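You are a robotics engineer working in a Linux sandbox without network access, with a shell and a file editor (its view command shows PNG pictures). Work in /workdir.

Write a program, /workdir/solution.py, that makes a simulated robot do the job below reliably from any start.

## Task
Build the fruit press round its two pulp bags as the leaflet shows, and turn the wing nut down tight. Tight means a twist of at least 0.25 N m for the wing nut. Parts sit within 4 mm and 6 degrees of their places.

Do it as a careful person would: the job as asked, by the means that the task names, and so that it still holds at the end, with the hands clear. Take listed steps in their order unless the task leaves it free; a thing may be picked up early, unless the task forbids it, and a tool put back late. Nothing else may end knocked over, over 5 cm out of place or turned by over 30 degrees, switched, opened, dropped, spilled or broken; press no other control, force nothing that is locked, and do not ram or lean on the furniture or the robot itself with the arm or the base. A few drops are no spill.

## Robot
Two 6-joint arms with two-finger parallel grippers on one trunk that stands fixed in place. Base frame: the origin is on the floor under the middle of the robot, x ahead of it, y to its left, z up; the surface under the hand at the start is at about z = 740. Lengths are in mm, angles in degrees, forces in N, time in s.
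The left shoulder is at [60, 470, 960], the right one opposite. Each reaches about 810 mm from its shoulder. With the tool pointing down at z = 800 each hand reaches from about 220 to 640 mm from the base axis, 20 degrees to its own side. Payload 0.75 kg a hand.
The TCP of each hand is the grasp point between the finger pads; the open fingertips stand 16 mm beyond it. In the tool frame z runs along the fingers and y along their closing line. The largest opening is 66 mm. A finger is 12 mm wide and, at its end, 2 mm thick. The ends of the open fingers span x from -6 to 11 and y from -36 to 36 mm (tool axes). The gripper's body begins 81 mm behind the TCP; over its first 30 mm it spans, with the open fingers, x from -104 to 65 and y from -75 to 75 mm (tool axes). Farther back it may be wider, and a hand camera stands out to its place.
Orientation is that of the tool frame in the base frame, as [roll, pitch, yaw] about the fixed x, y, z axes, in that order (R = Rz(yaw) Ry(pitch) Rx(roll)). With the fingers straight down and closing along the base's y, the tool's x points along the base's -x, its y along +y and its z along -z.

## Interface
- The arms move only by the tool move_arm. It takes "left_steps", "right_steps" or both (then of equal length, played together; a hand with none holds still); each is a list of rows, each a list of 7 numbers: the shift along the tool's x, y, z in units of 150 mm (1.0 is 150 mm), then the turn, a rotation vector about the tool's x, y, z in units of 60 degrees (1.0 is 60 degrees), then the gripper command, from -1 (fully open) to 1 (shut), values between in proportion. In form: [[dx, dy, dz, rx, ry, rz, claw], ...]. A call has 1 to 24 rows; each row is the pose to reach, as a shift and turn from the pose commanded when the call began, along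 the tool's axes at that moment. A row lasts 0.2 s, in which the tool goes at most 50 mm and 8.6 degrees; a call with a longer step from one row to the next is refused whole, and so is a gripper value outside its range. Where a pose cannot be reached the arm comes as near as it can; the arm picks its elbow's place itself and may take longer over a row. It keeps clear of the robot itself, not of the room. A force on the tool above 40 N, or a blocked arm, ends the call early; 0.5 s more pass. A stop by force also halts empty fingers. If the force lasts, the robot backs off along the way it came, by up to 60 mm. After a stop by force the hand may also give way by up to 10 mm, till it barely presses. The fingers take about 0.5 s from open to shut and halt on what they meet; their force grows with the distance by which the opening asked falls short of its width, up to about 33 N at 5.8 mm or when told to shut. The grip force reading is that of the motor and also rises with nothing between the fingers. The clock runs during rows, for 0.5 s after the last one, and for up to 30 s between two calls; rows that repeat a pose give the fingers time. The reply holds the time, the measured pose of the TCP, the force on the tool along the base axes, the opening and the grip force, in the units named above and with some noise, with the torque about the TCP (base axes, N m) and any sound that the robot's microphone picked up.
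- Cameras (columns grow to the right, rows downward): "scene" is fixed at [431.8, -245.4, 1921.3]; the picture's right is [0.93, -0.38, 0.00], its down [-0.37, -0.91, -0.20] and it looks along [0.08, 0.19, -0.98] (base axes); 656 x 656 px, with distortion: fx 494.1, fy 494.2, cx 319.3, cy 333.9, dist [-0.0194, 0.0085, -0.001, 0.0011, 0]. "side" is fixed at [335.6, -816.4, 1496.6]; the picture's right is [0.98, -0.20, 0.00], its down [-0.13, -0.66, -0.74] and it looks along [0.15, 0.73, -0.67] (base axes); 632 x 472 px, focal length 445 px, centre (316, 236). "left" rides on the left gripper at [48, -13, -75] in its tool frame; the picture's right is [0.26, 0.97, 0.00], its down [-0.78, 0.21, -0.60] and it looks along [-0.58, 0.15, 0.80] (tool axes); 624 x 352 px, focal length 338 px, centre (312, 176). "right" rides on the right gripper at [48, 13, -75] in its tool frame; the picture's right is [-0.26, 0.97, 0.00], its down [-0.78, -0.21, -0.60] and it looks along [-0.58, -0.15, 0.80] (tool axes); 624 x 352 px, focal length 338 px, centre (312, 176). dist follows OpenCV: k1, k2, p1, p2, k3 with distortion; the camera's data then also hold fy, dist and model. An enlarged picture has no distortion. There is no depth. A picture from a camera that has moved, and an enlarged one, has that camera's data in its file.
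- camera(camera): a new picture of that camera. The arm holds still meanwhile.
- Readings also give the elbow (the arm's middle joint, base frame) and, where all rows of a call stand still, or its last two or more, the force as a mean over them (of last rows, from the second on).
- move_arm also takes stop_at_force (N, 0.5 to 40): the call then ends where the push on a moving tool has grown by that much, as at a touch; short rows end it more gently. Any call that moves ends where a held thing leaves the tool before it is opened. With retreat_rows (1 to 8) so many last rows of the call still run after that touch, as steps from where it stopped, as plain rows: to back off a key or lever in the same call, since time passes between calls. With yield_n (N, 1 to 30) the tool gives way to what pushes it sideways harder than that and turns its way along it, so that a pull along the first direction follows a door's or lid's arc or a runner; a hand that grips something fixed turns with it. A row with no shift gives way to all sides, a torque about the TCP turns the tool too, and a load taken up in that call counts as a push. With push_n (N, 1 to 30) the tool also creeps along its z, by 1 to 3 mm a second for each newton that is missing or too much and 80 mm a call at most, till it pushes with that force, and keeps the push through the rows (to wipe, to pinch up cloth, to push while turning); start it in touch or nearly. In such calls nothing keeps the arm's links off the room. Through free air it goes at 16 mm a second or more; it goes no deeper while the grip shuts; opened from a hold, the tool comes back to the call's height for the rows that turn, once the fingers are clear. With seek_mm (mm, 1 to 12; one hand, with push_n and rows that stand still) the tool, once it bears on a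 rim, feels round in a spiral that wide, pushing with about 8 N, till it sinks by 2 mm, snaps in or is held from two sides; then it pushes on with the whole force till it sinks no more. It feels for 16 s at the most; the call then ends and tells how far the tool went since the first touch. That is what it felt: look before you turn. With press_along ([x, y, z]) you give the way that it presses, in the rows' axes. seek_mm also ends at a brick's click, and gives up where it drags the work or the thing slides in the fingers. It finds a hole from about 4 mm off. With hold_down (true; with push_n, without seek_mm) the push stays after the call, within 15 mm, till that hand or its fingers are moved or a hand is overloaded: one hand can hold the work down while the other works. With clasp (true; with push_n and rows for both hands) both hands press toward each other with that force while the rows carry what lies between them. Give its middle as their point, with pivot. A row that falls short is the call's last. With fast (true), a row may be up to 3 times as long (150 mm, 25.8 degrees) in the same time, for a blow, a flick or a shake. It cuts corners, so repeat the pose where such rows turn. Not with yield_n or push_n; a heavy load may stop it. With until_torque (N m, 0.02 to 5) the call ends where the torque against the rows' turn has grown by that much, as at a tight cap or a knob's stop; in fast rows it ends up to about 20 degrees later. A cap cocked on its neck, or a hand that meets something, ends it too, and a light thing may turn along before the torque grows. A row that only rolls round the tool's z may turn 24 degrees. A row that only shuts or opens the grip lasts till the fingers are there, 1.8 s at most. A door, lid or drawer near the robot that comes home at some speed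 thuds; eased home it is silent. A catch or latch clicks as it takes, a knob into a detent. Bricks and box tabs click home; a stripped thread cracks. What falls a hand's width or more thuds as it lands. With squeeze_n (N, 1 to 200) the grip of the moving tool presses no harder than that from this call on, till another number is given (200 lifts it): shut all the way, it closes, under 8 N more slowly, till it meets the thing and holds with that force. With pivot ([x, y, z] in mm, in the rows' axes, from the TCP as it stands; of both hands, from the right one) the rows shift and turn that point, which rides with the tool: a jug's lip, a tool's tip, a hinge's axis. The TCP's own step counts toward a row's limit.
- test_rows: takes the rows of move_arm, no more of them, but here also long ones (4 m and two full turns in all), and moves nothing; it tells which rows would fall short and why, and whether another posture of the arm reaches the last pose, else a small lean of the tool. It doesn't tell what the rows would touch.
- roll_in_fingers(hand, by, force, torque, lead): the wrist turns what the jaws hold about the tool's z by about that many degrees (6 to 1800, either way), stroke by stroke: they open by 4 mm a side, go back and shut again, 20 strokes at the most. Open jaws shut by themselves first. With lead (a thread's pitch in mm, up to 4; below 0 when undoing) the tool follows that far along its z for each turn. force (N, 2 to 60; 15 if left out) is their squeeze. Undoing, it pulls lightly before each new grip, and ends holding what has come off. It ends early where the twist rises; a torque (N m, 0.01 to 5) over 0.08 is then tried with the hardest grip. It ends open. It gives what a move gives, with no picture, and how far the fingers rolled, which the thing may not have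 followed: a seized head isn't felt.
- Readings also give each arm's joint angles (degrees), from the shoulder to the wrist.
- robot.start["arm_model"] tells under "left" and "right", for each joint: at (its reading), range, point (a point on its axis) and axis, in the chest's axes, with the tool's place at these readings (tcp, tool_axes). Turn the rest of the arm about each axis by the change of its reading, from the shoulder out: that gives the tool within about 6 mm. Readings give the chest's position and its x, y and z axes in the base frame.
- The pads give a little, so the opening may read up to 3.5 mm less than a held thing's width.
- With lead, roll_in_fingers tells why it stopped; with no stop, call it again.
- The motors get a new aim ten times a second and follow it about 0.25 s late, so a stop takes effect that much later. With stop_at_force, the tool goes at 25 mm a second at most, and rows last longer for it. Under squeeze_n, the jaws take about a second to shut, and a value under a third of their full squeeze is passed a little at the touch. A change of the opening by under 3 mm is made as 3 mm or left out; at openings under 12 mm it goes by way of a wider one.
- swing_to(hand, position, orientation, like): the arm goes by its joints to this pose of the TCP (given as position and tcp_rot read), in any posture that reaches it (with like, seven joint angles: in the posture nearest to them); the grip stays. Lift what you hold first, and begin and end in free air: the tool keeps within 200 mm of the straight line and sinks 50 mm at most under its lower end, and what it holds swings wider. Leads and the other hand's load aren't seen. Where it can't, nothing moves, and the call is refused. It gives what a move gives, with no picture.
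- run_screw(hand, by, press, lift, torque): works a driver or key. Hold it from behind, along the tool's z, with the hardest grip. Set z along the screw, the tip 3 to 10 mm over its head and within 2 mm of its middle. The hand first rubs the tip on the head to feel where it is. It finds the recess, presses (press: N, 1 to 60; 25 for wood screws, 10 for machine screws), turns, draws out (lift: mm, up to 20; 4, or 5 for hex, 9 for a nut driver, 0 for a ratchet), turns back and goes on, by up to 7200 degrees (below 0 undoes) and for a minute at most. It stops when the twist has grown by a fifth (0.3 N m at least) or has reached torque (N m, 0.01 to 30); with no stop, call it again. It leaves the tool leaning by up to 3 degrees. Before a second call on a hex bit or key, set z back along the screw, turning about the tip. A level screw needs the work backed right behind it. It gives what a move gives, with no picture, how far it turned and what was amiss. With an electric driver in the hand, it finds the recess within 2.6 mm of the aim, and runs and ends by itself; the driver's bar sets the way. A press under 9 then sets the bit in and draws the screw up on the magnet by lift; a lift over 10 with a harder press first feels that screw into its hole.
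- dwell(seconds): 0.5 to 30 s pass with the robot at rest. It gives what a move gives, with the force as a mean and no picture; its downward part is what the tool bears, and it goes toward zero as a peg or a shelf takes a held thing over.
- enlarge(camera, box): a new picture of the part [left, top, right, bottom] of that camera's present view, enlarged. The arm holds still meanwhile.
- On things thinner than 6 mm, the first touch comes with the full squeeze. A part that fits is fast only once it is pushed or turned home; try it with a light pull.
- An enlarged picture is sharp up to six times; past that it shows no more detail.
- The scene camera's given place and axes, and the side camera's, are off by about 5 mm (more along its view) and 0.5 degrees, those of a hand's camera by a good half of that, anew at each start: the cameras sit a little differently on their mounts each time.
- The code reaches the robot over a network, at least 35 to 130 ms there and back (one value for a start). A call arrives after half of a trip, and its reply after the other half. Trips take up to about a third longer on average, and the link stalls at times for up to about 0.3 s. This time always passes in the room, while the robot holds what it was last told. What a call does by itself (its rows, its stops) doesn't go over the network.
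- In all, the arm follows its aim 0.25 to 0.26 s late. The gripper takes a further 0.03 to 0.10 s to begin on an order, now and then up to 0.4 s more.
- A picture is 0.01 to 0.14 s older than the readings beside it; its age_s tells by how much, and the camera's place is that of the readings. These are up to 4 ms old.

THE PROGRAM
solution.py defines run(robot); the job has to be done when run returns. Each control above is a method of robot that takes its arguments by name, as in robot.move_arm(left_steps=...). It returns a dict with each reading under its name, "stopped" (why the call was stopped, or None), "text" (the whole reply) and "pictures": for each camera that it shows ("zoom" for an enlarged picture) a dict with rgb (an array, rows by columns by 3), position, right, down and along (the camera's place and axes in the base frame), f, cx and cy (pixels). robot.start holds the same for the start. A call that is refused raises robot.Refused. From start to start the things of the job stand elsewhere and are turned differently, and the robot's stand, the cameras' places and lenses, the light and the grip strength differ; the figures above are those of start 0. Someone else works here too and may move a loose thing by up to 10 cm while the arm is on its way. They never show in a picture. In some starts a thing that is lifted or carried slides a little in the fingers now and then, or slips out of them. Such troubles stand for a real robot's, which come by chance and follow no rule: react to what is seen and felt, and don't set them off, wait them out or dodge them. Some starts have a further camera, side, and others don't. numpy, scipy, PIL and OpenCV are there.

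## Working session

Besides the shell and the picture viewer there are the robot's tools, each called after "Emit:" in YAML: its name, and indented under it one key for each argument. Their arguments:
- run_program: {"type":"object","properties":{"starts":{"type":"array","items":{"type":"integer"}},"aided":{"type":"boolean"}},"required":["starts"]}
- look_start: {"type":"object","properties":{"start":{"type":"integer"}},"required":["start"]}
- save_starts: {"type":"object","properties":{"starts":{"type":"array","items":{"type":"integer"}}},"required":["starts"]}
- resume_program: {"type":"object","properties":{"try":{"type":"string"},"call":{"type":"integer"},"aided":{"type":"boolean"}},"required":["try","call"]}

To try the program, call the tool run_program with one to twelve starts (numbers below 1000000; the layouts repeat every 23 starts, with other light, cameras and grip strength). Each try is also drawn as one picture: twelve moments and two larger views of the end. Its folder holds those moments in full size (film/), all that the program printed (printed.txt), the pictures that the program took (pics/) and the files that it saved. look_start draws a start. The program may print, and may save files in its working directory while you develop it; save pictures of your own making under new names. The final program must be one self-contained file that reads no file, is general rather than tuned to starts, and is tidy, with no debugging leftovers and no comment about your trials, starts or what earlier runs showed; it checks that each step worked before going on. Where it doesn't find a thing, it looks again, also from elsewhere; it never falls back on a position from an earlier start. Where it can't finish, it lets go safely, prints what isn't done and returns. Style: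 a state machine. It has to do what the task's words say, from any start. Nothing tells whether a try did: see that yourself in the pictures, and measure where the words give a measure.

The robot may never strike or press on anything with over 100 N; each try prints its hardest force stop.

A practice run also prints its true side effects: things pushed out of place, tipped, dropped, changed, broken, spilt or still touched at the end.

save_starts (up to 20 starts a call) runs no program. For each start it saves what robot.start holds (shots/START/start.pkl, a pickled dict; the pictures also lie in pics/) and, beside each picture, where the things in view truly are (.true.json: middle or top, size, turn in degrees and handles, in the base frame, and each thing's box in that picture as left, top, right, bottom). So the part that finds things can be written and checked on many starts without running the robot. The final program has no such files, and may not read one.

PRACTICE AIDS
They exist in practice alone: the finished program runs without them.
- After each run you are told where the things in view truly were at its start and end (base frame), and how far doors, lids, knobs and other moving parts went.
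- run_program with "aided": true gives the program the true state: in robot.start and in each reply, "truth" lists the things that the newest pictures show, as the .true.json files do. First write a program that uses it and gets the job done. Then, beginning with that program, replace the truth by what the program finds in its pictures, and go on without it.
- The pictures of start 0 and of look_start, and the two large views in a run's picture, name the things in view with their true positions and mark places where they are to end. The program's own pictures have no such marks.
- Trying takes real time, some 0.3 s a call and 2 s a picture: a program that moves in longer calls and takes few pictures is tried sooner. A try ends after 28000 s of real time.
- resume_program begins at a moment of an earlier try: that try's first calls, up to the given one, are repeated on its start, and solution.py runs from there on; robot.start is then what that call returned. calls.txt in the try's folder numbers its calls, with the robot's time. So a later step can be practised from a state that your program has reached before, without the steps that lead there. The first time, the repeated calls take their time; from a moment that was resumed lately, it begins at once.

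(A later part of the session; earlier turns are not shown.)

```bash
cd /workdir && cat src/75_nut.py src/80_machine.py src/20_kit.py
```

```text
# ---------------------------------------------------------------- turning the wing nut

CRANK_RADIUS, CRANK_HEIGHT = 36.0, 11.5
# The height of the nut's middle at the end of the thread, and how much thread one stroke of cranking may need.
SEAT, STROKE = 976.35, 1.45
# The twist asked for (N m), with a margin over what counts as tight, and the angle of one twist of the hand.
TIGHT, TWIST = 0.4, 70.0


def look_at_nut(cell, turned):
    """Measures the nut, which should have gone clockwise by an angle; gives the angle that it went."""
    nut = cell.built[-1]
    before = inv(cell.press) @ nut.pose
    nut.pose = nut.pose @ turn(Z, -turned)
    views = cell.press_views()
    seen = cell.measure(nut, views, shift(nut.middle), (0.7, 0.7, 1.2, 0.5, 0.5, 8), (1, 1, 2, 0.5, 0.5, 45),
                        bodies(cell.built[:-1]))
    if seen.quality < CLEAR_FIT:
        raise Trouble("the nut does not show clearly")
    nut.pose = seen.pose
    went = azimuth(before[:, 0]) - azimuth((inv(cell.press) @ nut.pose)[:, 0])
    return turned + (went - turned + 90) % 180 - 90


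def crank_path(arm, nut, pitch, flip, swing):
    """Tool poses by which the shut fingers push a wing from the arm's side of the spindle to the far side,
    swinging round with it by up to an angle; gives them with the angle that the nut turns."""
    home, end = azimuth(arm.shoulder - nut.middle), -110 - 0.8 * swing
    wing = (azimuth(nut.pose[:, 0]) - home - end - 25) % 180 + end + 25
    angles = np.append(np.linspace(wing + 38, end, 12), end + 18)
    tips = nut.middle + CRANK_RADIUS * heading(home + angles) + CRANK_HEIGHT * Z
    tools = shift(tips) @ pointing(home + np.interp(angles, (end, end + 205), (-swing, 30)), pitch, flip) @ shift(-PAD - Z)
    return np.array([shift(38 * Z) @ tools[0], *tools, shift(38 * Z) @ tools[-1]]), wing - end + 15


def longest_stroke(arm, middle, style):
    return crank_path(arm, Part(NUT, shift(middle) @ turn(Z, azimuth(arm.shoulder - middle) + 94 - 0.8 * style[2])), *style)[0]


def plan_cranking(cell):
    """The arm and style for cranking, with the readings at the end of a stroke."""
    styles = list(itertools.product((0, 10, 20, 30), (0, 180), (50, 35, 20)))
    options, middle = [], cell.built[-1].middle - 14 * Z
    for arm in cell.arms:
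        paths = np.array([longest_stroke(arm, middle, style)[::-1] for style in styles])
        scores, q = appraise(arm, paths, 0.0, cell.obstacles(cell.built[-1]))
        options += [(scores[i] + styles[i][2] / 15, arm, styles[i], q[i]) for i in ranked(scores, 6)]
    if not options:
        raise Trouble("no hand can crank the nut")
    return max(options, key=lambda option: option[0])[1:]


def thread_left(cell):
    """How far the nut can still go down."""
    plate, nut = cell.built[-2:]
    return nut.middle[2] - max(SEAT, plate.middle[2] + 19.5)


def watch_nut(cell, arm, sweep, at):
    """Brings the other arm's camera to the nut, out of the way of an arm's postures sweep; at is the
    posture in which the arm will be for the pictures."""
    cell.watch(cell.other(arm), cell.built[-1].edges.points[::3], bodies(cell.built[:-1]) + arm.solids(at),
               Solids.union(arm.solids(q) for q in sweep))


def crank_nut(cell):
    """Spins the nut down with a fingertip, half a turn a stroke, as long as it follows freely."""
    arm, style, q = plan_cranking(cell)
    nut = cell.built[-1]
    sweep = arm.follow(longest_stroke(arm, nut.middle, style)[::-2], q)
    arm.set_jaws(0)
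    cell.travel(arm, sweep[0], sweep)
    watch_nut(cell, arm, sweep, sweep[0])
    look_at_nut(cell, 0)
    for _ in range(16):
        if thread_left(cell) <= STROKE:
            break
        path, angle = crank_path(arm, nut, *style)
        arm.glide(path[0], pace=25, spin=7)
        arm.glide(*path[1:], spin=7, free=False)
        if look_at_nut(cell, angle) < max(angle - 45, 10):
            break


def plan_twisting(cell):
    """The best arm and grasp to twist the nut by its hub, with the way in and the angle that the hand can go."""
    nut, options = cell.built[-1], []
    styles = list(itertools.product((0, 180), (0, 12, -12), (0, 10, 20, 35, 50), (0, 180), (0, 4)))
    grasps = np.array([shift(height * Z) @ pointing(side + askew, pitch, flip) @ shift(-PAD)
                       for side, askew, pitch, flip, height in styles])
    for arm, angle in itertools.product(cell.arms, np.linspace(TWIST, 20, 6)):
        tools = nut.pose @ turn(Z, np.linspace(0, -angle, 7)) @ grasps[:, None]
        scores, q = appraise(arm, tools, 44.0, cell.obstacles(nut))
        scores -= 0.1 * np.abs(styles)[:, 1]
        options += [(scores[i] + angle / 8, arm, tools[i], q[i], angle) for i in ranked(scores, 2)]
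    for _, arm, tools, q, angle in sorted(options, key=lambda option: -option[0]):
        way = way_out(arm, tools[0], q, 44.0, cell.obstacles(), [Z])
        if way:
            return arm, inv(nut.pose) @ tools[0], way, angle
    raise Trouble("no hand can grip the nut")


def twist_nut(cell):
    """Grips the nut's hub and twists it as far as the hand can go, or till it is tight: then the jaws slide
    on the hub and bear on the wings. Gives the angles that the hand and the nut went, and whether the torque
    ended the twist."""
    arm, grasp, way, angle = plan_twisting(cell)
    nut, turns = cell.built[-1], turn(Z, -np.linspace(4, angle, 23))
    arm.set_jaws(44)
    sweep = [*arm.follow(nut.pose @ turns[::4] @ grasp, way.q[0]), *way.q]
    cell.travel(arm, way.q[-1], sweep)
    watch_nut(cell, arm, sweep, way.q[1])
    arm.glide(shift(way.shifts[0]) @ nut.pose @ grasp)
    look_at_nut(cell, 0)
    start = shift(nut.middle) @ turn(Z, azimuth(nut.pose[:, 0]))
    arm.settle(shift(way.shifts[0]) @ start @ grasp, PAD, 3.0, 3, 1.0)
    arm.glide(start @ grasp, pace=10)
    arm.settle(start @ grasp, PAD, 1.2)
    arm.set_jaws(0)
    if abs(arm.opening - 34) > 6:
        raise Trouble("the hand did not get hold of the nut")
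    gripped, resisted = arm.tool, False
    tools = start @ turns @ inv(start) @ gripped
    try:
        arm.glide(tools[0], spin=2, free=False)
        arm.glide(*tools[1:], spin=6, free=False, until_torque=TIGHT)
    except Stopped as stop:
        resisted = "torque" in str(stop)
    turned = -twist(arm.tool @ inv(gripped))[5]
    if resisted or arm.opening > 35:
        arm.glide(start @ turn(Z, 4) @ inv(start) @ arm.tool, free=False)
    arm.set_jaws(max(arm.opening, 34) + 12)
    back_off(cell, arm, [Z])
    return turned, look_at_nut(cell, turned), resisted


# ---------------------------------------------------------------- the state machine

class State(enum.Enum):
    (START, SURVEY, CHOOSE, NUDGE, PICK, EXAMINE, CARRY, HAND_OVER, PUT, LAY_DOWN, CHECK, ADJUST, CRANK, TIGHTEN,
     RECOVER, FINISH, END) = range(17)


class Builder:
    """Works through the leaflet. Each state is a method that returns the next state."""
    # How many setbacks it takes for one part, and in all, before it gives up.
    PATIENCE, ENDURANCE = 15, 60

    def __init__(self, robot):
        self.cell, self.jobs, self.tight = Cell(robot), list(LEAFLET), False
        self.plan = self.values = self.placed = self.spot = self.troubled = None
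        self.surveys = self.passes = self.adjustments = self.twists = 0
        self.mishaps = self.misses = self.setbacks = self.all_setbacks = 0
        self.failures, self.flaws = [], []

    @property
    def job(self):
        return self.jobs[0].at(self.cell.press)

    @property
    def holder(self):
        return next((arm for arm in self.cell.arms if arm.load), None)

    def run(self, state=State.START):
        while state is not State.END:
            try:
                state = getattr(self, state.name.lower())()
            except (Trouble, self.cell.robot.Refused, ArithmeticError, LookupError, ValueError, cv2.error) as trouble:
                print(f"{state.name}: {trouble}")
                self.troubled, state = state, self.set_back(State.RECOVER)

    def set_back(self, state):
        """Counts a setback; gives the state, or FINISH if there have been too many."""
        self.setbacks, self.all_setbacks = self.setbacks + 1, self.all_setbacks + 1
        return state if self.setbacks < self.PATIENCE and self.all_setbacks < self.ENDURANCE else State.FINISH

    def start(self):
        self.cell.find_press()
        return State.SURVEY

    def survey(self):
        """Looks round the spot where something went otherwise than planned, or else all over the bench."""
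        spot, self.spot = self.spot, None
        self.surveys += 1
        self.cell.survey(30 * heading(137 * self.surveys) * (self.surveys > 1), spot)
        return State.CHOOSE

    def rate_grasps(self):
        self.values = {arm: self.job.values(arm, self.cell.obstacles()) for arm in self.cell.arms}

    def choose(self):
        """Plans to take a part for the next place, or to move one so that it can be taken.
        One that lies on the press goes first; if it is stuck in the place itself, it has to stay."""
        cell, job = self.cell, self.job
        parts = [part for part in cell.loose if part.kind is job.kind]
        if not parts:
            raise Trouble(f"no {job.kind.name} is in view")
        self.rate_grasps()
        on_press = [part for part in parts if np.hypot(*part.middle[:2]) < 100 and part.middle[2] > 800]
        for some in filter(None, (on_press, parts)):
            task = cell.arms, some, job, self.values, cell.obstacles, self.failures
            self.plan = (self.misses % 3 == 2 and plan_nudging(*task)) or plan_taking(*task) or plan_nudging(*task)
            if self.plan:
                return State.NUDGE if isinstance(self.plan, Nudge) else State.PICK
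            for part in on_press:
                if np.linalg.norm(part.middle - job.middle) < 15:
                    cell.loose.remove(part)
                    self.flaws.append(f"set a {part.kind.name} right")
                    return self.build_in(part)
        raise Trouble(f"no {job.kind.name} can be taken")

    def attempt(self, skill):
        """Carries out the plan for a loose part; if that fails, the part has to be found anew."""
        part, tool = self.plan.part, self.plan.tool
        self.spot = part.middle
        try:
            return skill(self.cell, self.plan)
        except Trouble:
            self.failures.append(tool)
            self.misses, part.quality = self.misses + 1, 0.0
            raise

    def nudge(self):
        tool = self.plan.tool
        self.attempt(nudge_part)
        self.failures.append(tool)
        self.misses, self.spot = 0, self.plan.part.middle
        return self.set_back(State.SURVEY)

    def pick(self):
        self.passes = self.mishaps = self.adjustments = 0
        return State.CARRY if self.attempt(pick) else State.EXAMINE

    def examine(self):
        examine(self.cell, self.holder)
        return State.CARRY

    def carry(self):
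        """Plans to put the load in its place, else to pass it to the other hand, else to lay it down."""
        arm, other, obstacles = self.holder, self.cell.other(self.holder), self.cell.obstacles()
        self.placed = self.spot = None
        if self.mishaps >= 3:
            return State.LAY_DOWN
        hold = arm, arm.load, arm.width
        putting, passing = plan_putting(*hold, self.job, obstacles), None
        poor = not self.passes and putting and putting.score < self.values[other].max() - PASSING - 2
        if poor or (not putting and self.passes < 4):
            passing = plan_passing(*hold, other, self.values[other], obstacles)
        if not putting and not passing and self.passes < 3 and arm.load.kind.weight < LIGHT:
            passing = plan_lending(*hold, other, self.values[arm], obstacles)
        self.plan = passing or putting
        return State.HAND_OVER if passing else State.PUT if putting else State.LAY_DOWN

    def hand_over(self):
        as_planned = hand_over(self.cell, self.holder, *self.plan)
        self.passes += 1
        return State.CARRY if as_planned else State.EXAMINE

    def put(self):
        self.placed = Part(self.job.kind, self.plan.goal)
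        put(self.cell, self.holder, self.job, self.plan, self.placed)
        return State.CHECK

    def lay_down(self):
        self.spot = lay_down(self.cell, self.holder).middle
        return self.set_back(State.SURVEY)

    def check(self):
        """Measures the part that was just put; it may need shifting, or taking out again."""
        cell, seen = self.cell, inspect(self.cell, self.placed)
        level, height = misfit(seen, self.placed.pose)
        if seen.quality > CLEAR_FIT and seen.kind in SHIFTABLE and WELL < level < 3 and height < 1 and self.adjustments < 3:
            self.plan = plan_adjusting(cell.arms, seen, self.placed.pose, cell.obstacles())
            if self.plan:
                return State.ADJUST
        self.placed = None
        if seen.quality < CLEAR_FIT:
            raise Trouble(f"the {seen.kind.name} is not in its place")
        if max(level, height) < 1:
            return self.build_in(seen)
        print(f"CHECK: the {seen.kind.name} does not sit right")
        cell.loose.append(seen)
        return self.set_back(State.CHOOSE)

    def adjust(self):
        self.adjustments += 1
        self.cell.loose.append(self.plan.part)
        try:
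            adjust(self.cell, self.plan, self.placed.pose)
        finally:
            self.cell.loose.remove(self.plan.part)
        return State.CHECK

    def build_in(self, part):
        self.cell.built.append(part)
        self.jobs.pop(0)
        self.setbacks = self.misses = 0
        return State.CHOOSE if self.jobs else State.CRANK

    def crank(self):
        if thread_left(self.cell) > STROKE:
            crank_nut(self.cell)
        return State.TIGHTEN

    def tighten(self):
        """The nut is tight when, at the end of its thread, it stands still against a full twist."""
        turned, went, resisted = twist_nut(self.cell)
        self.twists += 1
        if went > 8 and self.twists < 40:
            return State.CRANK
        self.tight = went <= 8 and (resisted or turned > went + 30) and thread_left(self.cell) < 1
        return State.FINISH if self.tight else self.set_back(State.CRANK)

    def recover(self):
        """Frees the hands, and finds out what they hold."""
        cell = self.cell
        self.mishaps += 1
        reply = cell.robot.dwell(seconds=0.5)
        for arm in cell.arms:
            arm.read(reply)
            if arm.opening < 4:
                arm.hold(None)
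        for arm in sorted(cell.arms, key=lambda arm: arm.load is not None):
            other = cell.other(arm)
            near = other.solids() + bodies(filter(None, (other.load and other.held, not self.holder and self.placed)))
            if not arm.load and arm.claw == 1 and arm.opening > 4:
                arm.set_jaws(arm.opening + 2 * STAND_OFF)
            if arm.room(arm.q, cell.obstacles() + GROUND + near) < 15:
                back_off(cell, arm, [Z] if arm.load else backward(arm.tool), near)
        if self.holder:
            return State.CARRY if self.troubled is State.EXAMINE else State.EXAMINE
        if not self.jobs:
            self.jobs, self.placed = LEAFLET[-1:], cell.built.pop()
        if self.setbacks % 4 == 3:
            self.spot = None
        return State.START if cell.scene is None else State.CHECK if self.placed else State.SURVEY

    def finish(self):
        """Lets go, clears the hands, and tells what is left to do."""
        steps = [functools.partial(lay_down, self.cell, self.holder)] * (self.holder is not None)
        for step in steps + [functools.partial(self.cell.park, arm) for arm in self.cell.arms]:
            try:
                step()
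            except (Trouble, self.cell.robot.Refused) as trouble:
                print(f"FINISH: {trouble}")
        left = self.flaws + [f"fit the {job.kind.name}" for job in self.jobs] + ["tighten the wing nut"] * (not self.tight)
        print("Not done: " + ", ".join(left) if left else "The press is built and the wing nut is tight.")
        return State.END


def run(robot):
    Builder(robot).run()


# ---------------------------------------------------------------- the bench

TABLE, MAT, RACK, FLOOR, SPINDLE_TOP = 740.0, 752.0, 776.0, 818.0, 982.0
MAT_OUTLINE = oblong(330, 860) + [-50, 0]
SOCKETS = [oblong(39.4, 19.2) + [38.2 + x, 258.2 + y] for x in (-33, 33) for y in range(-92, 93, 46)]

GROUND = Solids.box((-255, 600), (-590, 590), (TABLE - 40, TABLE)) + Solids.prism(MAT_OUTLINE, TABLE - 10, MAT)
RACK_SOLID = Solids.union(Solids.prism(outline, MAT - 10, RACK) for outline in SOCKETS)
BENCH = GROUND + RACK_SOLID
BENCH_EDGES = Edges.union([Edges.wall(MAT_OUTLINE, 0, MAT, "top", 16),
                           *(Edges.wall(outline, 0, RACK, "top", 14) for outline in SOCKETS)])
OTHER_EDGES = Edges.union([Edges.wall(oblong(900, 1180) + [195, 0], 0, TABLE, "top", 30),
                           Edges.wall(MAT_OUTLINE, TABLE, MAT, "foot", 16),
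                           *(Edges.wall(outline, MAT, RACK, "foot sides", 14) for outline in SOCKETS),
                           *(Edges.wall(oblong(31.4, 11.4)[::-1] + outline.mean(0), 0, RACK, "top", 14)
                             for outline in SOCKETS)])
# The counter beside the table and the leaflet's stand, with room for what lies on them.
FURNITURE = Solids.box((-300, 600), (-900, -600), (700, 830)) + Solids.box((370, 600), (-320, 320), (700, 1050))
```

```bash
cd /workdir && cat src/25_parts.py src/35_finder.py; cat devlog.py st lg tmp/m_exp.py
```

```text
# ---------------------------------------------------------------- the parts

class Kind:
    """A sort of part, in a frame about its middle whose z is up in the finished press.

    shape: its convex pieces and its visible edges. weight: in kg. tint: ranges of redness and yellowness
    next to wood. rests: the directions that may point up. twins: the turns that leave it as it is.
    pinches: where the jaws can take it, each as closing line, middle, width and merit; the fingers
    may lean about the closing line by any multiple of lean. contrast: how clearly its edges show.
    """

    def __init__(self, name, count, shape, weight, tint, rests, twins, pinches, lean=10, contrast=1.0):
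        self.name, self.count, self.weight, self.pinches = name, count, weight, pinches
        self.lean, self.contrast = lean, contrast
        self.tint, self.twins = np.array(tint), np.array(twins)
        pieces, self.edges = shape
        self.solids = Solids.union(map(Solids.hull, pieces))
        self.core = self.solids.grown(-0.8 if len(pieces) > 1 else -3.5)
        self.points, self.normals = skin(pieces, 240)
        self.corners = np.unique(np.concatenate(pieces), axis=0)
        self.outline = np.vstack([self.corners, self.edges.points[::max(1, len(self.edges) // 44)]])
        self.dots = np.vstack([self.outline, self.points[::2]])
        self.rests = [self.resting(unit(up)) for up in rests]

    def resting(self, up):
        """The pose in which the part lies on the mat with that side up."""
        R = Rotation.align_vectors([Z], [up])[0].as_matrix()
        return pose(R, (MAT - (self.corners @ up).min()) * Z)

    def matches(self, view, points):
        """Which of the points show this kind's colour in a view."""
        tints = view.colours(points)[:, None, 1:] - view.wood
        return ((tints > self.tint[:, ::2]) & (tints < self.tint[:, 1::2])).all(2).any(1)


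class Part:
    def __init__(self, kind, T, quality=1.0):
        self.kind, self.pose, self.quality = kind, T, quality

    @property
    def solids(self):
        return self.kind.solids.at(self.pose)

    @property
    def core(self):
        return self.kind.core.at(self.pose)

    @property
    def edges(self):
        return self.kind.edges.at(self.pose)

    @property
    def middle(self):
        return self.pose[:3, 3]

    @property
    def points(self):
        return apply(self.pose, np.vstack([self.kind.points, self.kind.edges.points]))


def bodies(parts):
    return Solids.union(part.solids for part in parts)


def spins(count, *flips):
    """The turns about z, and the half turns about other axes, that leave a shape as it is."""
    return [turn(Z, 360 * i / count) @ flip
            for flip in (np.eye(4), *(turn(axis, 180) for axis in flips)) for i in range(count)]


def plain(outline, height, rounding):
    """A prism; its rounded edges make it look smaller than it is."""
    piece = prism(outline, -height / 2, height / 2)
    return [piece], Edges.hull(piece * (1 - np.asarray(rounding) / np.ptp(piece, axis=0)))


def bore(radius, low, high, count=12):
    return Edges.wall(circle(radius, count)[::-1], low, high, "top foot")


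def base_shape():
    """The pan with its slotted ring and its spindle, in the world frame."""
    outer, inner = (circle(apothem / np.cos(np.radians(18)), 10) for apothem in (67.8, 52.6))
    spout = np.array([(-104, 16, 806), (-128.8, 8.1, 793.8), (-128.8, -8.1, 793.8), (-104, -16, 806)])
    pieces = [prism(circle(106, 14), 780, 809), prism(outer, 800, FLOOR), prism(circle(7.2, 12), FLOOR, SPINDLE_TOP),
              np.vstack([spout, spout * [1, 1, 0] + 785 * Z]),
              *(prism(circle(11, 8) + 92 * heading(a)[:2], MAT, 785) for a in (60, 180, 300))]
    return pieces, Edges.union([
        Edges.wall(outer, 0, FLOOR + 1, "top"), Edges.wall(inner, 0, FLOOR - 0.3, "top"),
        Edges.wall(circle(104, 64), 0, 809, "top", 12), Edges.wall(circle(99, 64)[::-1], 0, 809, "top", 12),
        Edges.wall(circle(7, 24), FLOOR + 10, SPINDLE_TOP - 4, "sides", 10),
        *(Edges.line(a, b, Z, normal, 6) for a, b, normal in zip(spout, spout[1:], (Y, -X, -Y)))])


def sleeve_shape():
    return ring(8, 9.6, -40, 40, 8), Edges.wall(circle(9.4, 16), -40, 40, step=12) + bore(8, -40, 40, 16)


def hoop_shape():
    edges = Edges.wall(circle(71.6, 40), -9.5, 9.5, step=12) + bore(55.8, 5, 9.5, 40)
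    return ring(55.8, 72, -9.5, 9.5, 20), edges


def plate_shape():
    pieces, edges = plain(oblong(72, 34), 12, (0.2, 0.2, 0.8))
    return pieces, edges + Edges.wall(circle(8.5, 12)[::-1], 0, 5.6, "top") + Edges.wall(circle(8.5, 12), -5.6, 0, "foot")


def nut_shape():
    wing = np.array([(x, s * y, z) for x, y, *zs in ((14, 7.2, -7.3, 12.6), (45, 4.9, 7.3, 23))
                     for z in zs for s in (1, -1)])
    pieces = [prism(circle(17, 14), -13, 13), wing, wing * [-1, -1, 1]]
    edges = Edges.union([Edges.wall(circle(17, 20), -13, 13), bore(7.5, -13, 13, 10), *map(Edges.hull, pieces[1:])])
    return pieces, edges[Solids.union(map(Solids.hull, pieces)).distance(edges.points) > -1]


def across_segment(radius, cut, zs):
    """Pinches from the flat to the round side of a segment; off its middle they squeeze it out."""
    ys = (0, 10, -10, 15, -15, 19, -19)
    widths = [np.sqrt(radius ** 2 - max(abs(y) - 5, 0) ** 2) - cut for y in ys]
    return [(X, ((width + cut - radius) / 2, y, z), width, -(y / 11) ** 2) for y, width in zip(ys, widths) for z in zs]


WOOD, MIRROR = [(-0.25, 0.25, -0.14, 1)], [(-1, 0.2, -1, 1)]
RED, PULP, IRON = [(0.28, 2, -1, 1), (-0.2, 2, -1, -0.14)], [(-0.08, 0.7, -1, -0.14)], [(-1, 0.0, -1, -0.11)]

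BASE = Kind("base", 1, base_shape(), 1.0, RED, [], spins(1), [])
SLEEVE = Kind("sleeve", 1, sleeve_shape(), 0.03, MIRROR, [Z, X], spins(18, X),
              [(X, (0, 0, z), 19, 0) for z in (0, 14, 24, 31)], 90, 0.78)
STAVE = Kind("stave", 10, plain(oblong(10, 30), 120, 1.05), 0.025, WOOD,
             [X, Z, Y, (1, 0, 1.1), (0, 1, 1.2), (1, 0.45, 0), (1, 0, 0.3)], spins(2, X),
             [(Y, (0, 0, z), 30, merit) for z, merit in ((0, 0), (25, 0), (42, 0), (52, 0), (55, -1))]
             + [(X, (0, y, z), 10, -y / 10) for y in (0, 8) for z in (0, 25, 42, 52)])
HOOP = Kind("hoop", 1, hoop_shape(), 0.12, RED, [Z], spins(24),
            [(X, (63.9, 0, z), 16.2, merit) for z, merit in ((-1, 0), (3, -1))])
BAG = Kind("bag", 2, plain(segment(50.9, 11.9), 86, (0.7, 3.4, 5.6)), 0.15, PULP, [Z, X, -X, (-1, 0.2, 0), (-1, 0.45, 0)], spins(1, X),
           across_segment(50.9, 11.9, (0, 20, 31)), contrast=0.92)
BOARD = Kind("board", 2, plain(segment(51.7, 8.5), 22, (0.8, 1, 1.1)), 0.05, WOOD,
             [Z, (0.45, 0, 1), (-0.45, 0, 1), (0, 0.45, 1), (0, -0.45, 1)], spins(1, X),
             across_segment(51.7, 8.5, (0, 4))
             + [(Z, (x, y, 0), 22, -1) for x, y in ((10, 0), (-11, 0), (-11, 36), (2, 25))])
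BLOCK = Kind("block", 2, plain(oblong(22, 80), 24, 0.8), 0.03, WOOD, [Z, Y], spins(2, X),
             [(axis, y * Y + side * np.cross(axis, Y), width, -y / 30)
              for axis, width in ((X, 22), (Z, 24)) for y in (0, 18, 31) for side in (0, 4)])
PLATE = Kind("plate", 1, plate_shape(), 0.15, IRON, [Z], spins(2, X),
             [(Y, (x, 0, 0), 34, -x / 15) for x in (0, 14, 27)] + [(Z, (26, 0, 0), 12, -2)])
NUT = Kind("nut", 1, nut_shape(), 0.1, RED, [Z, Y, -Z, (0.4, 0, 1), (0, 0.4, 1)], spins(2),
           [(Y, (0, 0, z), 34, 0) for z in (-5, 0, 5)] + [(Y, (33, 0, 10), 12, -2), (Z, (0, 11, 0), 26, -1)])
KINDS = (HOOP, BAG, NUT, PLATE, BOARD, BLOCK, SLEEVE, STAVE)


# ---------------------------------------------------------------- finding the parts

def on_bench(points):
    return (points[..., 0] > -262) & (points[..., 0] < 300) & (np.abs(points[..., 1]) < 560)


def fit_part(kind, T, views, cover, sigmas=(3, 3, 3, 5, 5, 4), coarse=(4, 3, 2), count=200):
    views = [view for view in views if view.inside(view.project(T[:3, 3]), -60)]
    fit = Fit(kind.edges, T, views, shift(T[:3, 3]), spread(sigmas), cover, kind.core)
    return fit.solve(coarse, count=count, keep=2)


def tinted(part, views, cover):
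    """The share of a part's faces that show its colour."""
    points, normals = apply(part.pose, part.kind.points), part.kind.normals @ part.pose[:3, :3].T
    cover, matches = cover + part.solids.grown(-1), [[False]]
    for view in views:
        good = ((unit(view.eye - points) * normals).sum(1) > 0.3) & view.inside(view.project(points))
        good[good] = ~(view.cover + cover).hide(points[good], view.eye)
        matches.append(part.kind.matches(view, points[good]))
    return np.concatenate(matches).mean()


class Finder:
    """Explains the edges in an overhead view and some close views by parts, one after the other."""
    SURE, LIKELY = 0.58, 0.46

    def __init__(self, top, views, built):
        self.top, self.views, self.parts = top, [top, *views], []
        self.solids, self.doubtful = Solids(), []
        self.claimed = [np.zeros(view.size[::-1], np.uint8) for view in self.views]
        self.claim(BENCH_EDGES + OTHER_EDGES, bodies(built))
        for part in built:
            self.accept(part)

    def claim(self, edges, cover):
        for view, mask in zip(self.views, self.claimed):
            shown = edges[view.shown(edges, (RACK_SOLID + cover).grown(-1))]
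            ends = view.project(shown.points[:, None] + shown.halves[:, None] * [[1], [-1]])
            cv2.polylines(mask, ends.round().astype(np.int32), False, 1, 3)

    def accept(self, part):
        self.parts.append(part)
        self.solids += part.solids
        self.claim(part.edges, self.solids)

    def lacking(self, kind):
        return kind.count - sum(part.kind is kind for part in self.parts)

    def oddness(self, kind, poses):
        """By how many mm a part would sink into the ground, float, or lean out over what it rests on."""
        points = apply(poses, kind.outline)
        gaps = (BENCH + self.solids).distance(points, 30)
        lowest = np.maximum(gaps.min(-1, keepdims=True), 0)
        reach = np.where((gaps < lowest + 6)[..., None], (points - poses[..., None, :3, 3]) @ AROUND[::2].T, -60).max(-2)
        return (np.maximum(-GROUND.distance(points, 0).min(-1) - 1, 0) + 0.5 * np.maximum(lowest[..., 0] - 1, 0)
                + 0.7 * np.maximum(-reach.min(-1) - 4, 0))

    def guesses(self, kind, most):
        """Likely poses of a kind of part among the edges that nothing explains yet, the best first."""
        views = [view.without(mask) for view, mask in zip(self.views, self.claimed)]
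        top, random = views[0], np.random.default_rng(most)
        edges = kind.edges[random.permutation(len(kind.edges))[:70]]
        results = []
        for order, rest in enumerate(kind.rests):
            alike = (angle_between(kind.twins[:, :3, :3] @ rest[2, :3], rest[2, :3]) < 1).sum()
            poses = turn(Z, np.arange(0, 360 / alike, 7.5)) @ rest
            if rest[2, 3] > MAT + 55:
                found = top.scan(kind.edges, poses, 300, level=1, tile=64)
                scatter, heights, tries = [2, 2, 0, 1.5, 1.5, 9], [0, -12], 4 * most
            else:
                found = top.scan(kind.edges, poses, 300)
                scatter, heights, tries = [1.5, 1.5, 0, 7, 7, 3], [0, -12, 0, -5, 10, -12, -3, 24, 5, 16], most
            plausible = (T for T in found[on_bench(found[:, :3, 3])]
                         if kind.matches(top, apply(T, kind.points[::6])).mean() > 0.3
                         and self.solids.hide(apply(T, kind.points[::6]), top.eye).mean() < 0.7)
            for T in itertools.islice(plausible, tries):
                ray = (top.eye - T[:3, 3]) / (top.eye - T[:3, 3])[2]
                change = random.normal(size=(120, 6)) * scatter * (random.random((120, 6)) < 0.45)
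                change[:10] = 0
                change[:, :3] += np.outer(np.resize(heights, 120), ray)
                trials = shift(T[:3, 3]) @ motion(change) @ pose(T[:3, :3])
                support, count = np.sum([view.rate(edges, trials, 3, True) for view in views
                                         if view is top or view.sees(T[:3, 3], self.parts[0].solids)], axis=0)
                score = support / (count + 15) - 0.012 * self.oddness(kind, trials) - 0.01 * order
                results.append((score.max(), trials[score.argmax()]))
        return [T for _, T in sorted(results, key=lambda result: -result[0])]

    def judge(self, part):
        """How well a part explains edges that nothing else does; zero if it cannot be there."""
        cover = RACK_SOLID + self.solids
        if ((GROUND + self.solids).distance(part.points, 0).clip(-6, -2).mean() < -2.25
                or (RACK_SOLID.distance(part.points, 0) < -3).mean() > 0.3 or tinted(part, self.views, cover) < 0.55):
            return 0.0
        edges, support, count = part.edges, 0.0, 5.0 + len(self.views) / 1.5
        for view, mask in zip(self.views, self.claimed):
            shown = edges[view.shown(edges, cover + part.core)]
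            if len(shown):
                u, v = view.project(shown.points).round().astype(int).T
                weight = 1 - 0.9 * mask[v, u]
                support, count = support + weight @ view.probe(shown, 0.7)[2], count + weight.sum()
        return support / count / part.kind.contrast - 0.01 * self.oddness(part.kind, part.pose)

    def consider(self, kind, T, *scope):
        """Fits a part from a rough pose, and accepts it or keeps it in mind."""
        part = Part(kind, fit_part(kind, T, self.views, RACK_SOLID + self.solids, *scope).pose)
        part.quality = self.judge(part)
        (self.accept if part.quality > self.SURE else self.doubtful.append)(part)
        return part.quality > self.SURE

    def seek(self, kind, most, patience):
        for T in self.guesses(kind, most):
            if not self.lacking(kind) or patience <= 0:
                break
            if self.solids.grown(3).hide(apply(T, kind.points[::4]), self.top.eye).mean() < 0.75:
                patience -= not self.consider(kind, T)

    def find(self, hints):
        """All the loose parts that show. Hints are parts as they lay before; those that the close views
        do not show are taken to lie there still."""
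        first = len(self.parts)
        for part in sorted(hints, key=lambda part: -part.quality):
            if self.lacking(part.kind):
                if part.quality and sum(view.sees(part.middle, bodies(self.parts[:first])) for view in self.views[1:]) < 2:
                    self.accept(part)
                else:
                    self.consider(part.kind, part.pose, (1.5, 1.5, 1, 1.5, 1.5, 2))
        for most, kind in itertools.product((6, 12, 24), KINDS):
            if self.lacking(kind):
                self.seek(kind, most + 2 * self.lacking(kind), most // 2 + self.lacking(kind))
                for part in sorted(self.doubtful, key=lambda part: (part.kind is not kind, -part.quality))[:3]:
                    if part.kind is kind and self.lacking(kind) and most > 6:
                        self.doubtful.remove(part)
                        self.consider(kind, part.pose, (7, 7, 7, 11, 11, 9), (7, 5, 3, 2), 720)
        while self.doubtful:
            for part in self.doubtful:
                part.quality = self.judge(part) if self.lacking(part.kind) else 0
            self.doubtful = sorted((part for part in self.doubtful if part.quality > self.LIKELY),
                                   key=lambda part: part.quality)
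            if self.doubtful:
                self.accept(self.doubtful.pop())
        return self.parts[first:]


# ======================================================================== development only
import pickle, time, os, traceback, sys
np.set_printoptions(precision=1, suppress=True, linewidth=250)
class D: move={}; cap=1e9; log=None; pics=0; time=0; calls=0; servo=[]; n=0; fits=[]; robot=None; states={}; real={}
def LOG(*a):
    if D.log is None: D.log=open('log.txt','w',buffering=1)
    print(f'{D.time:.0f}s c{D.calls} u{time.process_time():.0f}',*a,file=D.log)
class Spy:
    def __init__(s,r): s.r=r; s.start=r.start; s.Refused=r.Refused
    def __getattr__(s,name):
        f=getattr(s.r,name)
        def g(**k):
            if D.time>D.cap: raise Enough()
            t0=time.time()
            try: r=f(**k)
            except s.Refused as e: LOG('REFUSED',name,e); raise
            if name=='swing_to': LOG('  swing_to',np.round(k['like']),r[k['hand']+'_joint angles'])
            D.calls+=1; D.real[name]=D.real.get(name,0)+time.time()-t0; D.time=r.get('time',D.time); D.reply=r
            if name in('camera','enlarge'):
                D.pics+=1
                for p in r['pictures'].values(): p['index']=D.pics
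            else: D.move=r
            if r.get('stopped'): LOG('STOPPED',name,r['stopped'],[(r.get(h+'_moment'),r.get(h+'_contact_force')) for h in HANDS])
            return r
        return g
def wrap(owner,name,after=None,before=None):
    f=owner[name] if isinstance(owner,dict) else getattr(owner,name)
    def g(*a,**k):
        b=before(*a,**k) if before else None
        r=f(*a,**k)
        try:
            if after: after(r,b,*a,**k)
        except Exception: LOG('LOGGING',traceback.format_exc()[-300:])
        return r
    if isinstance(owner,dict): owner[name]=g
    else: setattr(owner,name,g)
_of=View.of.__func__
def _of2(cls,picture,*a,**k):
    v=_of(cls,picture,*a,**k); v.index=picture.get('index'); return v
View.of=classmethod(_of2)
def tile(view,part,guess,cover,size=300):
    d=np.linalg.norm(part.middle-view.eye); radius=np.linalg.norm(part.kind.corners,axis=1).max()+18
    k=max(size/(2*radius*view.focal/d),size/view.size[0]); c=np.clip(view.project(part.middle),np.minimum(size/2/k,view.size/2),np.maximum(view.size-size/2/k,view.size/2))
    M=np.array([[k,0,size/2-k*c[0]],[0,k,size/2-k*c[1]]])
    im=cv2.warpAffine((255*(np.clip(view.image[...,::-1]-12,0,255)/255)**.75).astype(np.uint8),M,(size,size))
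    e=part.kind.edges.at(part.pose); L=D.cell.built[0].edges
    for e,col,cv in ((e,(0,255,0),cover+part.kind.core.at(part.pose)),(L,(255,128,0),cover.grown(-1)+part.solids)):
        e=e[view.shown(e,cv)]
        for a,b in zip(view.project(e.points-.4*e.halves),view.project(e.points+.4*e.halves)):
            cv2.line(im,tuple(((M@[*a,1])*16).astype(int).tolist()),tuple(((M@[*b,1])*16).astype(int).tolist()),col,1,cv2.LINE_AA,4)
    cv2.putText(im,f'{D.n}/{getattr(view,"index","")} q{part.quality:.2f}',(3,14),0,.45,(255,255,255),1)
    return im
def _measured(r,b,cell,part,views,frame,sigmas,wide,cover,others=()):
    D.cell=cell; D.n+=1; who=sys._getframe(2).f_code.co_name
    LOG(f'  fit{D.n} {who} {part.kind.name} q{r.quality:.2f} views',[getattr(v,'index',None) for v in views],'d',twist(inv(frame)@r.pose@inv(part.pose)@frame),'at',r.middle)
    os.makedirs('fits',exist_ok=True)
    if views: cv2.imwrite(f'fits/{D.n:03d}.jpg',np.hstack([tile(v,r,part,cover) for v in views]),[1,88])
    D.fits.append(dict(n=D.n,who=who,kind=part.kind.name,guess=part.pose,pose=r.pose,q=r.quality,frame=frame,sigmas=sigmas,wide=wide,cover=(cover.planes.astype(np.float32),cover.corners.astype(np.float32)) if who!='close_in' else None,built=[(p.kind.name,p.pose) for p in cell.built],
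        views=[dict(index=getattr(v,'index',None),T=v.T,doubt=v.doubt,q=getattr(v,'q',None),opening=getattr(v,'opening',None),cover=(v.cover.planes.astype(np.float32),v.cover.corners.astype(np.float32))) for v in views],arms=[(a.q,a.opening,a.tool) for a in cell.arms]))
wrap(Cell,'measure',_measured)
_refine=locate_camera
def _located(r,T0,view,*a):
    LOG(f'    cam {getattr(view,"index","top")}',*((f'q{r.quality:.2f} n{r.count}',r.d[:3],r.d[3:].round(2).tolist()) if r else ['none']))
wrap(globals(),'locate_camera',_located)
def _zoomed(r,T0,cell,*a):
    if np.abs(T0-cell.press).max()>1e-6: LOG('    PRESS MOVED to',twist(cell.press)[[0,1,5]])
wrap(Cell,'press_zoom',_zoomed,lambda cell,*a:cell.press.copy())
_solve=Fit.solve
def _solve2(f,*a,**k):
    r=_solve(f,*a,**k)
    if f.edges is BASE.edges: LOG(f'    pan q{f.quality:.2f} n{f.count}',f.d[[0,1,5]])
    return r
Fit.solve=_solve2
def _glided(r,q0,arm,*tools,**k):
    want=arm.joints(tools[-1],arm.q); aim=joints_near(arm.hand,arm.q,arm.aim)
    D.servo.append(dict(hand=arm.hand,q0=q0,want=want,aim=aim,q=arm.q,weight=arm.slack.weight,kind=arm.load and arm.load.kind.name,free=k.get('free',True),legs=len(tools),time=D.time,state=arm.slack.state.copy(),force=D.move[arm.hand+'_contact_force'],op='glide'))
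    foot=PAD if not arm.load else apply(arm.load.pose,arm.load.kind.corners)[np.argsort(apply(arm.held.pose,arm.load.kind.corners)[:,2])[:len(arm.load.kind.corners)//2]].mean(0)
    LOG(f'  glide {arm.hand[0]}{"" if k.get("free",True) else "*"} {np.linalg.norm(arm.tool[:3,3]-arm.calibration.tool(q0)[:3,3]):.0f}mm miss',arm.miss(tools[-1],foot),'F',np.round(D.move[arm.hand+'_contact_force']),*(['M',D.move[arm.hand+'_moment']] if 'until_torque' in k else []),f'open {arm.opening}')
wrap(Arm,'glide',_glided,lambda arm,*a,**k:arm.q.copy())
def _swung(r,q0,arm,*stops):
    q=stops[-1]
    D.servo.append(dict(hand=arm.hand,q0=q0,want=q,aim=joints_near(arm.hand,arm.q,arm.aim),q=arm.q,weight=arm.slack.weight,kind=arm.load and arm.load.kind.name,free=True,time=D.time,op='swing'))
    LOG(f'  swing {arm.hand[0]}',q.round().astype(int),len(stops),'err',arm.q-q)
wrap(Arm,'swing',_swung,lambda arm,*a:arm.q.copy())
wrap(Arm,'set_jaws',lambda r,b,arm,o,*a,**k:LOG(f'  jaws {arm.hand[0]} {o:.0f} -> {arm.opening} force',D.move.get(arm.hand+'_finger_force')))
def _surveyed(r,b,cell,*a):
    LOG('survey',' '.join(f'{p.kind.name[:3]}{p.middle.round().astype(int).tolist()}q{p.quality*100:.0f}'.replace(', ',',') for p in cell.loose))
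    for a in cell.arms: LOG('cal',a.hand,a.calibration.values[6:12],a.calibration.values[16:])
wrap(Cell,'survey',_surveyed)
def _finder(r,b,f,top,views,parts):
    D.finder=f
wrap(Finder,'__init__',_finder)
def _top(r,b,cell,*a):
    f=D.finder; im=(255*(np.clip(f.top.image[...,::-1]-12,0,255)/255)**.8).astype(np.uint8)
    for p in f.parts:
        e=p.kind.edges.at(p.pose); e=e[f.top.shown(e,p.kind.core.at(p.pose))]
        cv2.polylines(im,f.top.project(e.points[:,None]+e.halves[:,None]*[[.5],[-.5]]).round().astype(np.int32),False,(0,255,0),1)
    cv2.imwrite(f'survey{D.pics}.jpg',cv2.rotate(im,cv2.ROTATE_90_COUNTERCLOCKWISE))
    pickle.dump(dict(scene=cell.scene,pics=D.pics,built=[(p.kind.name,p.pose) for p in cell.built],loose=[(p.kind.name,p.pose,p.quality) for p in cell.loose],views=[dict(index=v.index,T=v.T,doubt=v.doubt,cover=(v.cover.planes,v.cover.corners)) for v in f.views[1:]]),open(f'survey{D.pics}.pkl','wb')); D.finder=None
wrap(Cell,'survey',_top)
wrap(globals(),'look_at_nut',lambda r,b,cell,t:LOG(f'NUT asked {t:.0f} went {r:.0f} z {cell.built[-1].middle[2]:.2f} yaw {azimuth(cell.built[-1].pose[:,0]):.0f} gap {thread_left(cell):.2f}'))
wrap(globals(),'plan_twisting',lambda r,b,*a:LOG('TWIST',r[0].hand,'dir',r[1][:3,2],'x',r[1][:3,0],'q',r[2].q[0].round(),'angle',r[3]))
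wrap(globals(),'plan_cranking',lambda r,b,*a:LOG('CRANK',r[0].hand,r[1],r[2].round()))
wrap(globals(),'twist_nut',lambda r,b,*a:LOG('TWISTED hand %.0f nut %.0f resisted %s'%r))
def _seated(r,T0,arm,T):
    who=sys._getframe(2).f_code.co_name
    if who=='examine': LOG('  EXAMINED moved',twist(shift(-PAD)@arm.load.pose@inv(T0)@shift(PAD)),'pad',apply(inv(arm.load.pose),PAD[None])[0])
wrap(globals(),'seat',_seated,lambda arm,T:arm.load.pose.copy())
def _examined(r,b,cell,arm):
    D.n+=1; os.makedirs('fits',exist_ok=True); cv2.imwrite(f'fits/{D.n:03d}.jpg',np.hstack([tile(v,arm.held,arm.held,Solids()) for v in D.lv[-4:]]),[1,88]); LOG(f'  fit{D.n} examine')
D.lv=[]
wrap(globals(),'load_views',lambda r,b,*a:setattr(D,'lv',D.lv[-2:]+r))
wrap(globals(),'examine',_examined)
wrap(globals(),'standing_out',lambda r,b,*a:LOG('  STANDING OUT',azimuth(np.array(r[:3])).round()))
wrap(globals(),'inspect',lambda r,b,cell,part:LOG('  MISFIT',r.kind.name,np.round(misfit(r,part.pose),2).tolist(),twist(shift(-part.middle)@r.pose@pose(part.pose[:3,:3].T))))
class Enough(BaseException): pass
def describe(p):
    if isinstance(p,tuple): return 'pass '+describe(p[1])
    if isinstance(p,Nudge): return f'nudge {"TIP " if p.tips else "top " if p.touch[2]<-3 else "side "}{p.part.kind.name}{p.part.middle.round()} {p.arm.hand} tip{apply(p.tool,FINGERTIP[None])[0].round()} dir{p.tool[:3,2].round(2).tolist()} stroke{p.stroke.round()} to{p.outcome[:3,3].round()} score {p.score:.1f}'
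    if isinstance(p,Taking): return f'take {p.part.kind.name}{p.part.middle.round()} {p.arm.hand} w{p.width:.0f} pad{apply(p.grasp,PAD[None])[0].round()} dir{p.tool[:3,2].round(2).tolist()} q{p.q.round()} way{p.way.shifts[1].round()} then {p.taker and p.taker.hand} score {p.score:.1f} skew {np.linalg.norm(twist(inv(p.grasp)@p.approach)[3:]):.0f}'
    if isinstance(p,Putting): return f'put {p.goal[:3,3].round()} drop {p.drop} q{p.way_in.q[0].round()} in{p.way_in.shifts.round().tolist()} back{p.way_back.shifts[1].round()} score {p.score:.1f}'
    return str(p)
def snapshot(b):
    c=b.cell; P=lambda ps:[(p.kind.name,p.pose,p.quality) for p in ps]
    return dict(calls=D.calls,left=len(b.jobs),loose=P(c.loose),built=P(c.built),scene=c.scene,close_up=c.close_up,whole={k:(v[:,:,:0] if k=='rgb' else v) for k,v in c.robot.start['pictures']['scene'].items()},
        arms=[dict(aim=a.aim,q=a.q,claw=a.claw,opening=a.opening,width=a.width,cal=dict(a.calibration.__dict__),slack={k:np.copy(v) for k,v in a.slack.__dict__.items() if k!='hand'},load=a.load and P([a.load])[0]) for a in c.arms])
for _s in State:
    if _s is not State.END:
        def _before(b,_s=_s):
            D.cell=b.cell; LOG(_s.name,b.jobs and b.job.kind.name,describe(b.plan) if _s.name in('PICK','HAND_OVER','PUT','NUDGE','ADJUST') else '')
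            if b.cell.scene is not None: D.states[D.calls,_s.name]=snapshot(b)
        def _state(b,f=getattr(Builder,_s.name.lower()),before=_before):
            try: before(b)
            except Exception: LOG('LOGGING',traceback.format_exc()[-300:])
            try: return f(b)
            except Trouble as e:
                if 'sent' in str(e) or 'reach' in str(e): LOG('  q',[a.q.round() for a in b.cell.arms],[f.name for f in traceback.extract_tb(e.__traceback__)])
                raise
            except Exception: LOG(traceback.format_exc()); raise
        setattr(Builder,_s.name.lower(),_state)
_print=print
def print(*a,**k):
    _print(*a,**k)
    if 'file' not in k: LOG('PRINT',*a)
def main(builder): builder.run()
def resume_from(robot): return None
def run(robot):
    try:
        spy=Spy(robot); src=resume_from(robot)
        if src:
            folder,call=src[:2]; folder='/workdir/runs/'+folder; D.time=robot.start.get('time',0)
            spy.start=pickle.load(open(folder+'/start.pkl' if os.path.exists(folder+'/start.pkl') else '/workdir/shots/%s/start.pkl'%folder.split('start')[1],'rb'))
        pickle.dump({k:v for k,v in spy.start.items() if k!='truth'},open('start.pkl','wb'))
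        b=Builder(spy)
        if src:
            S=pickle.load(open(folder+'/states.pkl','rb')); key=[k for k in S if k[0]==call][-1]; restore(b,S[key]); b.jobs=b.jobs[len(b.jobs)-S[key]['left']:]; D.calls=call; D.state=State[key[1]]; b.jobs and b.rate_grasps()
        main(b)
    except Enough: _print('cut off'); LOG('cut off')
    except Exception: LOG(traceback.format_exc()); _print(traceback.format_exc()[-600:])
    finally:
        pickle.dump(dict(servo=D.servo,fits=D.fits),open('data.pkl','wb')); pickle.dump(D.states,open('states.pkl','wb'))
        _print(f'time {D.time:.0f} calls {D.calls} pics {D.pics} cpu {time.process_time():.0f}'); LOG({k:round(v) for k,v in D.real.items()})
KIND={k.name:k for k in KINDS+(BASE,)}
def restore(b,s):
    c=b.cell; P=lambda ps:[Part(KIND[n],np.array(T),q) for n,T,q in ps]
    c.loose,c.built,c.scene=P(s['loose']),P(s['built']),s['scene']; c.close_up=s['close_up']; c.stands=RACK_SOLID+FURNITURE+TRUNK.at(s['arms'][0]['cal']['base'])
    for a,t in zip(c.arms,s['arms']):
        a.aim,a.q,a.claw,a.opening,a.width=t['aim'],t['q'],t['claw'],t['opening'],t['width']; a.calibration.__dict__.update(t['cal']); a.slack.__dict__.update(t['slack']); a.slack.weight=float(a.slack.weight)
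        a.load=t['load'] and P([t['load']])[0]
#!/bin/bash
# st run start [from to]: states and troubles only
./lg $1 $2 ${3:-0} ${4:-99999} | grep -E "^[0-9]+s c[0-9]+ (PICK|NUDGE|ADJUST|EXAMINE|HAND_OVER|PUT|LAY_DOWN|PRINT|SURVEY|STOPPED|REFUSED|CRANK |TWIST )" | sed -E 's/ (stave|bag|hoop|board|block|plate|nut|sleeve) (take|put|pass take|nudge)//; s/ way\[[^]]*\]//; s/ in\[\[.*score/ score/; s/; the commanded.*//; s/move_arm stopped in //' | cut -c1-${W:-150}
#!/bin/bash
# lg run start from to : compact log
awk -v a=${3:-0} -v b=${4:-99999} '{c=substr($2,2)+0; if(c>=a&&c<=b) print}' /workdir/runs/$(printf %03d $1)_start$2/log.txt | sed -E 's/ u[0-9]+ +/ /; s/\[ +/[/g; s/ +/ /g; s/\. / /g; s/\.\]/]/g; s/, /,/g' | cut -c1-${W:-230}
def main(b):
    s=which(b.cell.robot); D.cap=2200
    if s==32: D.cap=900; b.jobs=LEAFLET[12:14]; Builder.crank=lambda b:State.FINISH
    b.run()
```

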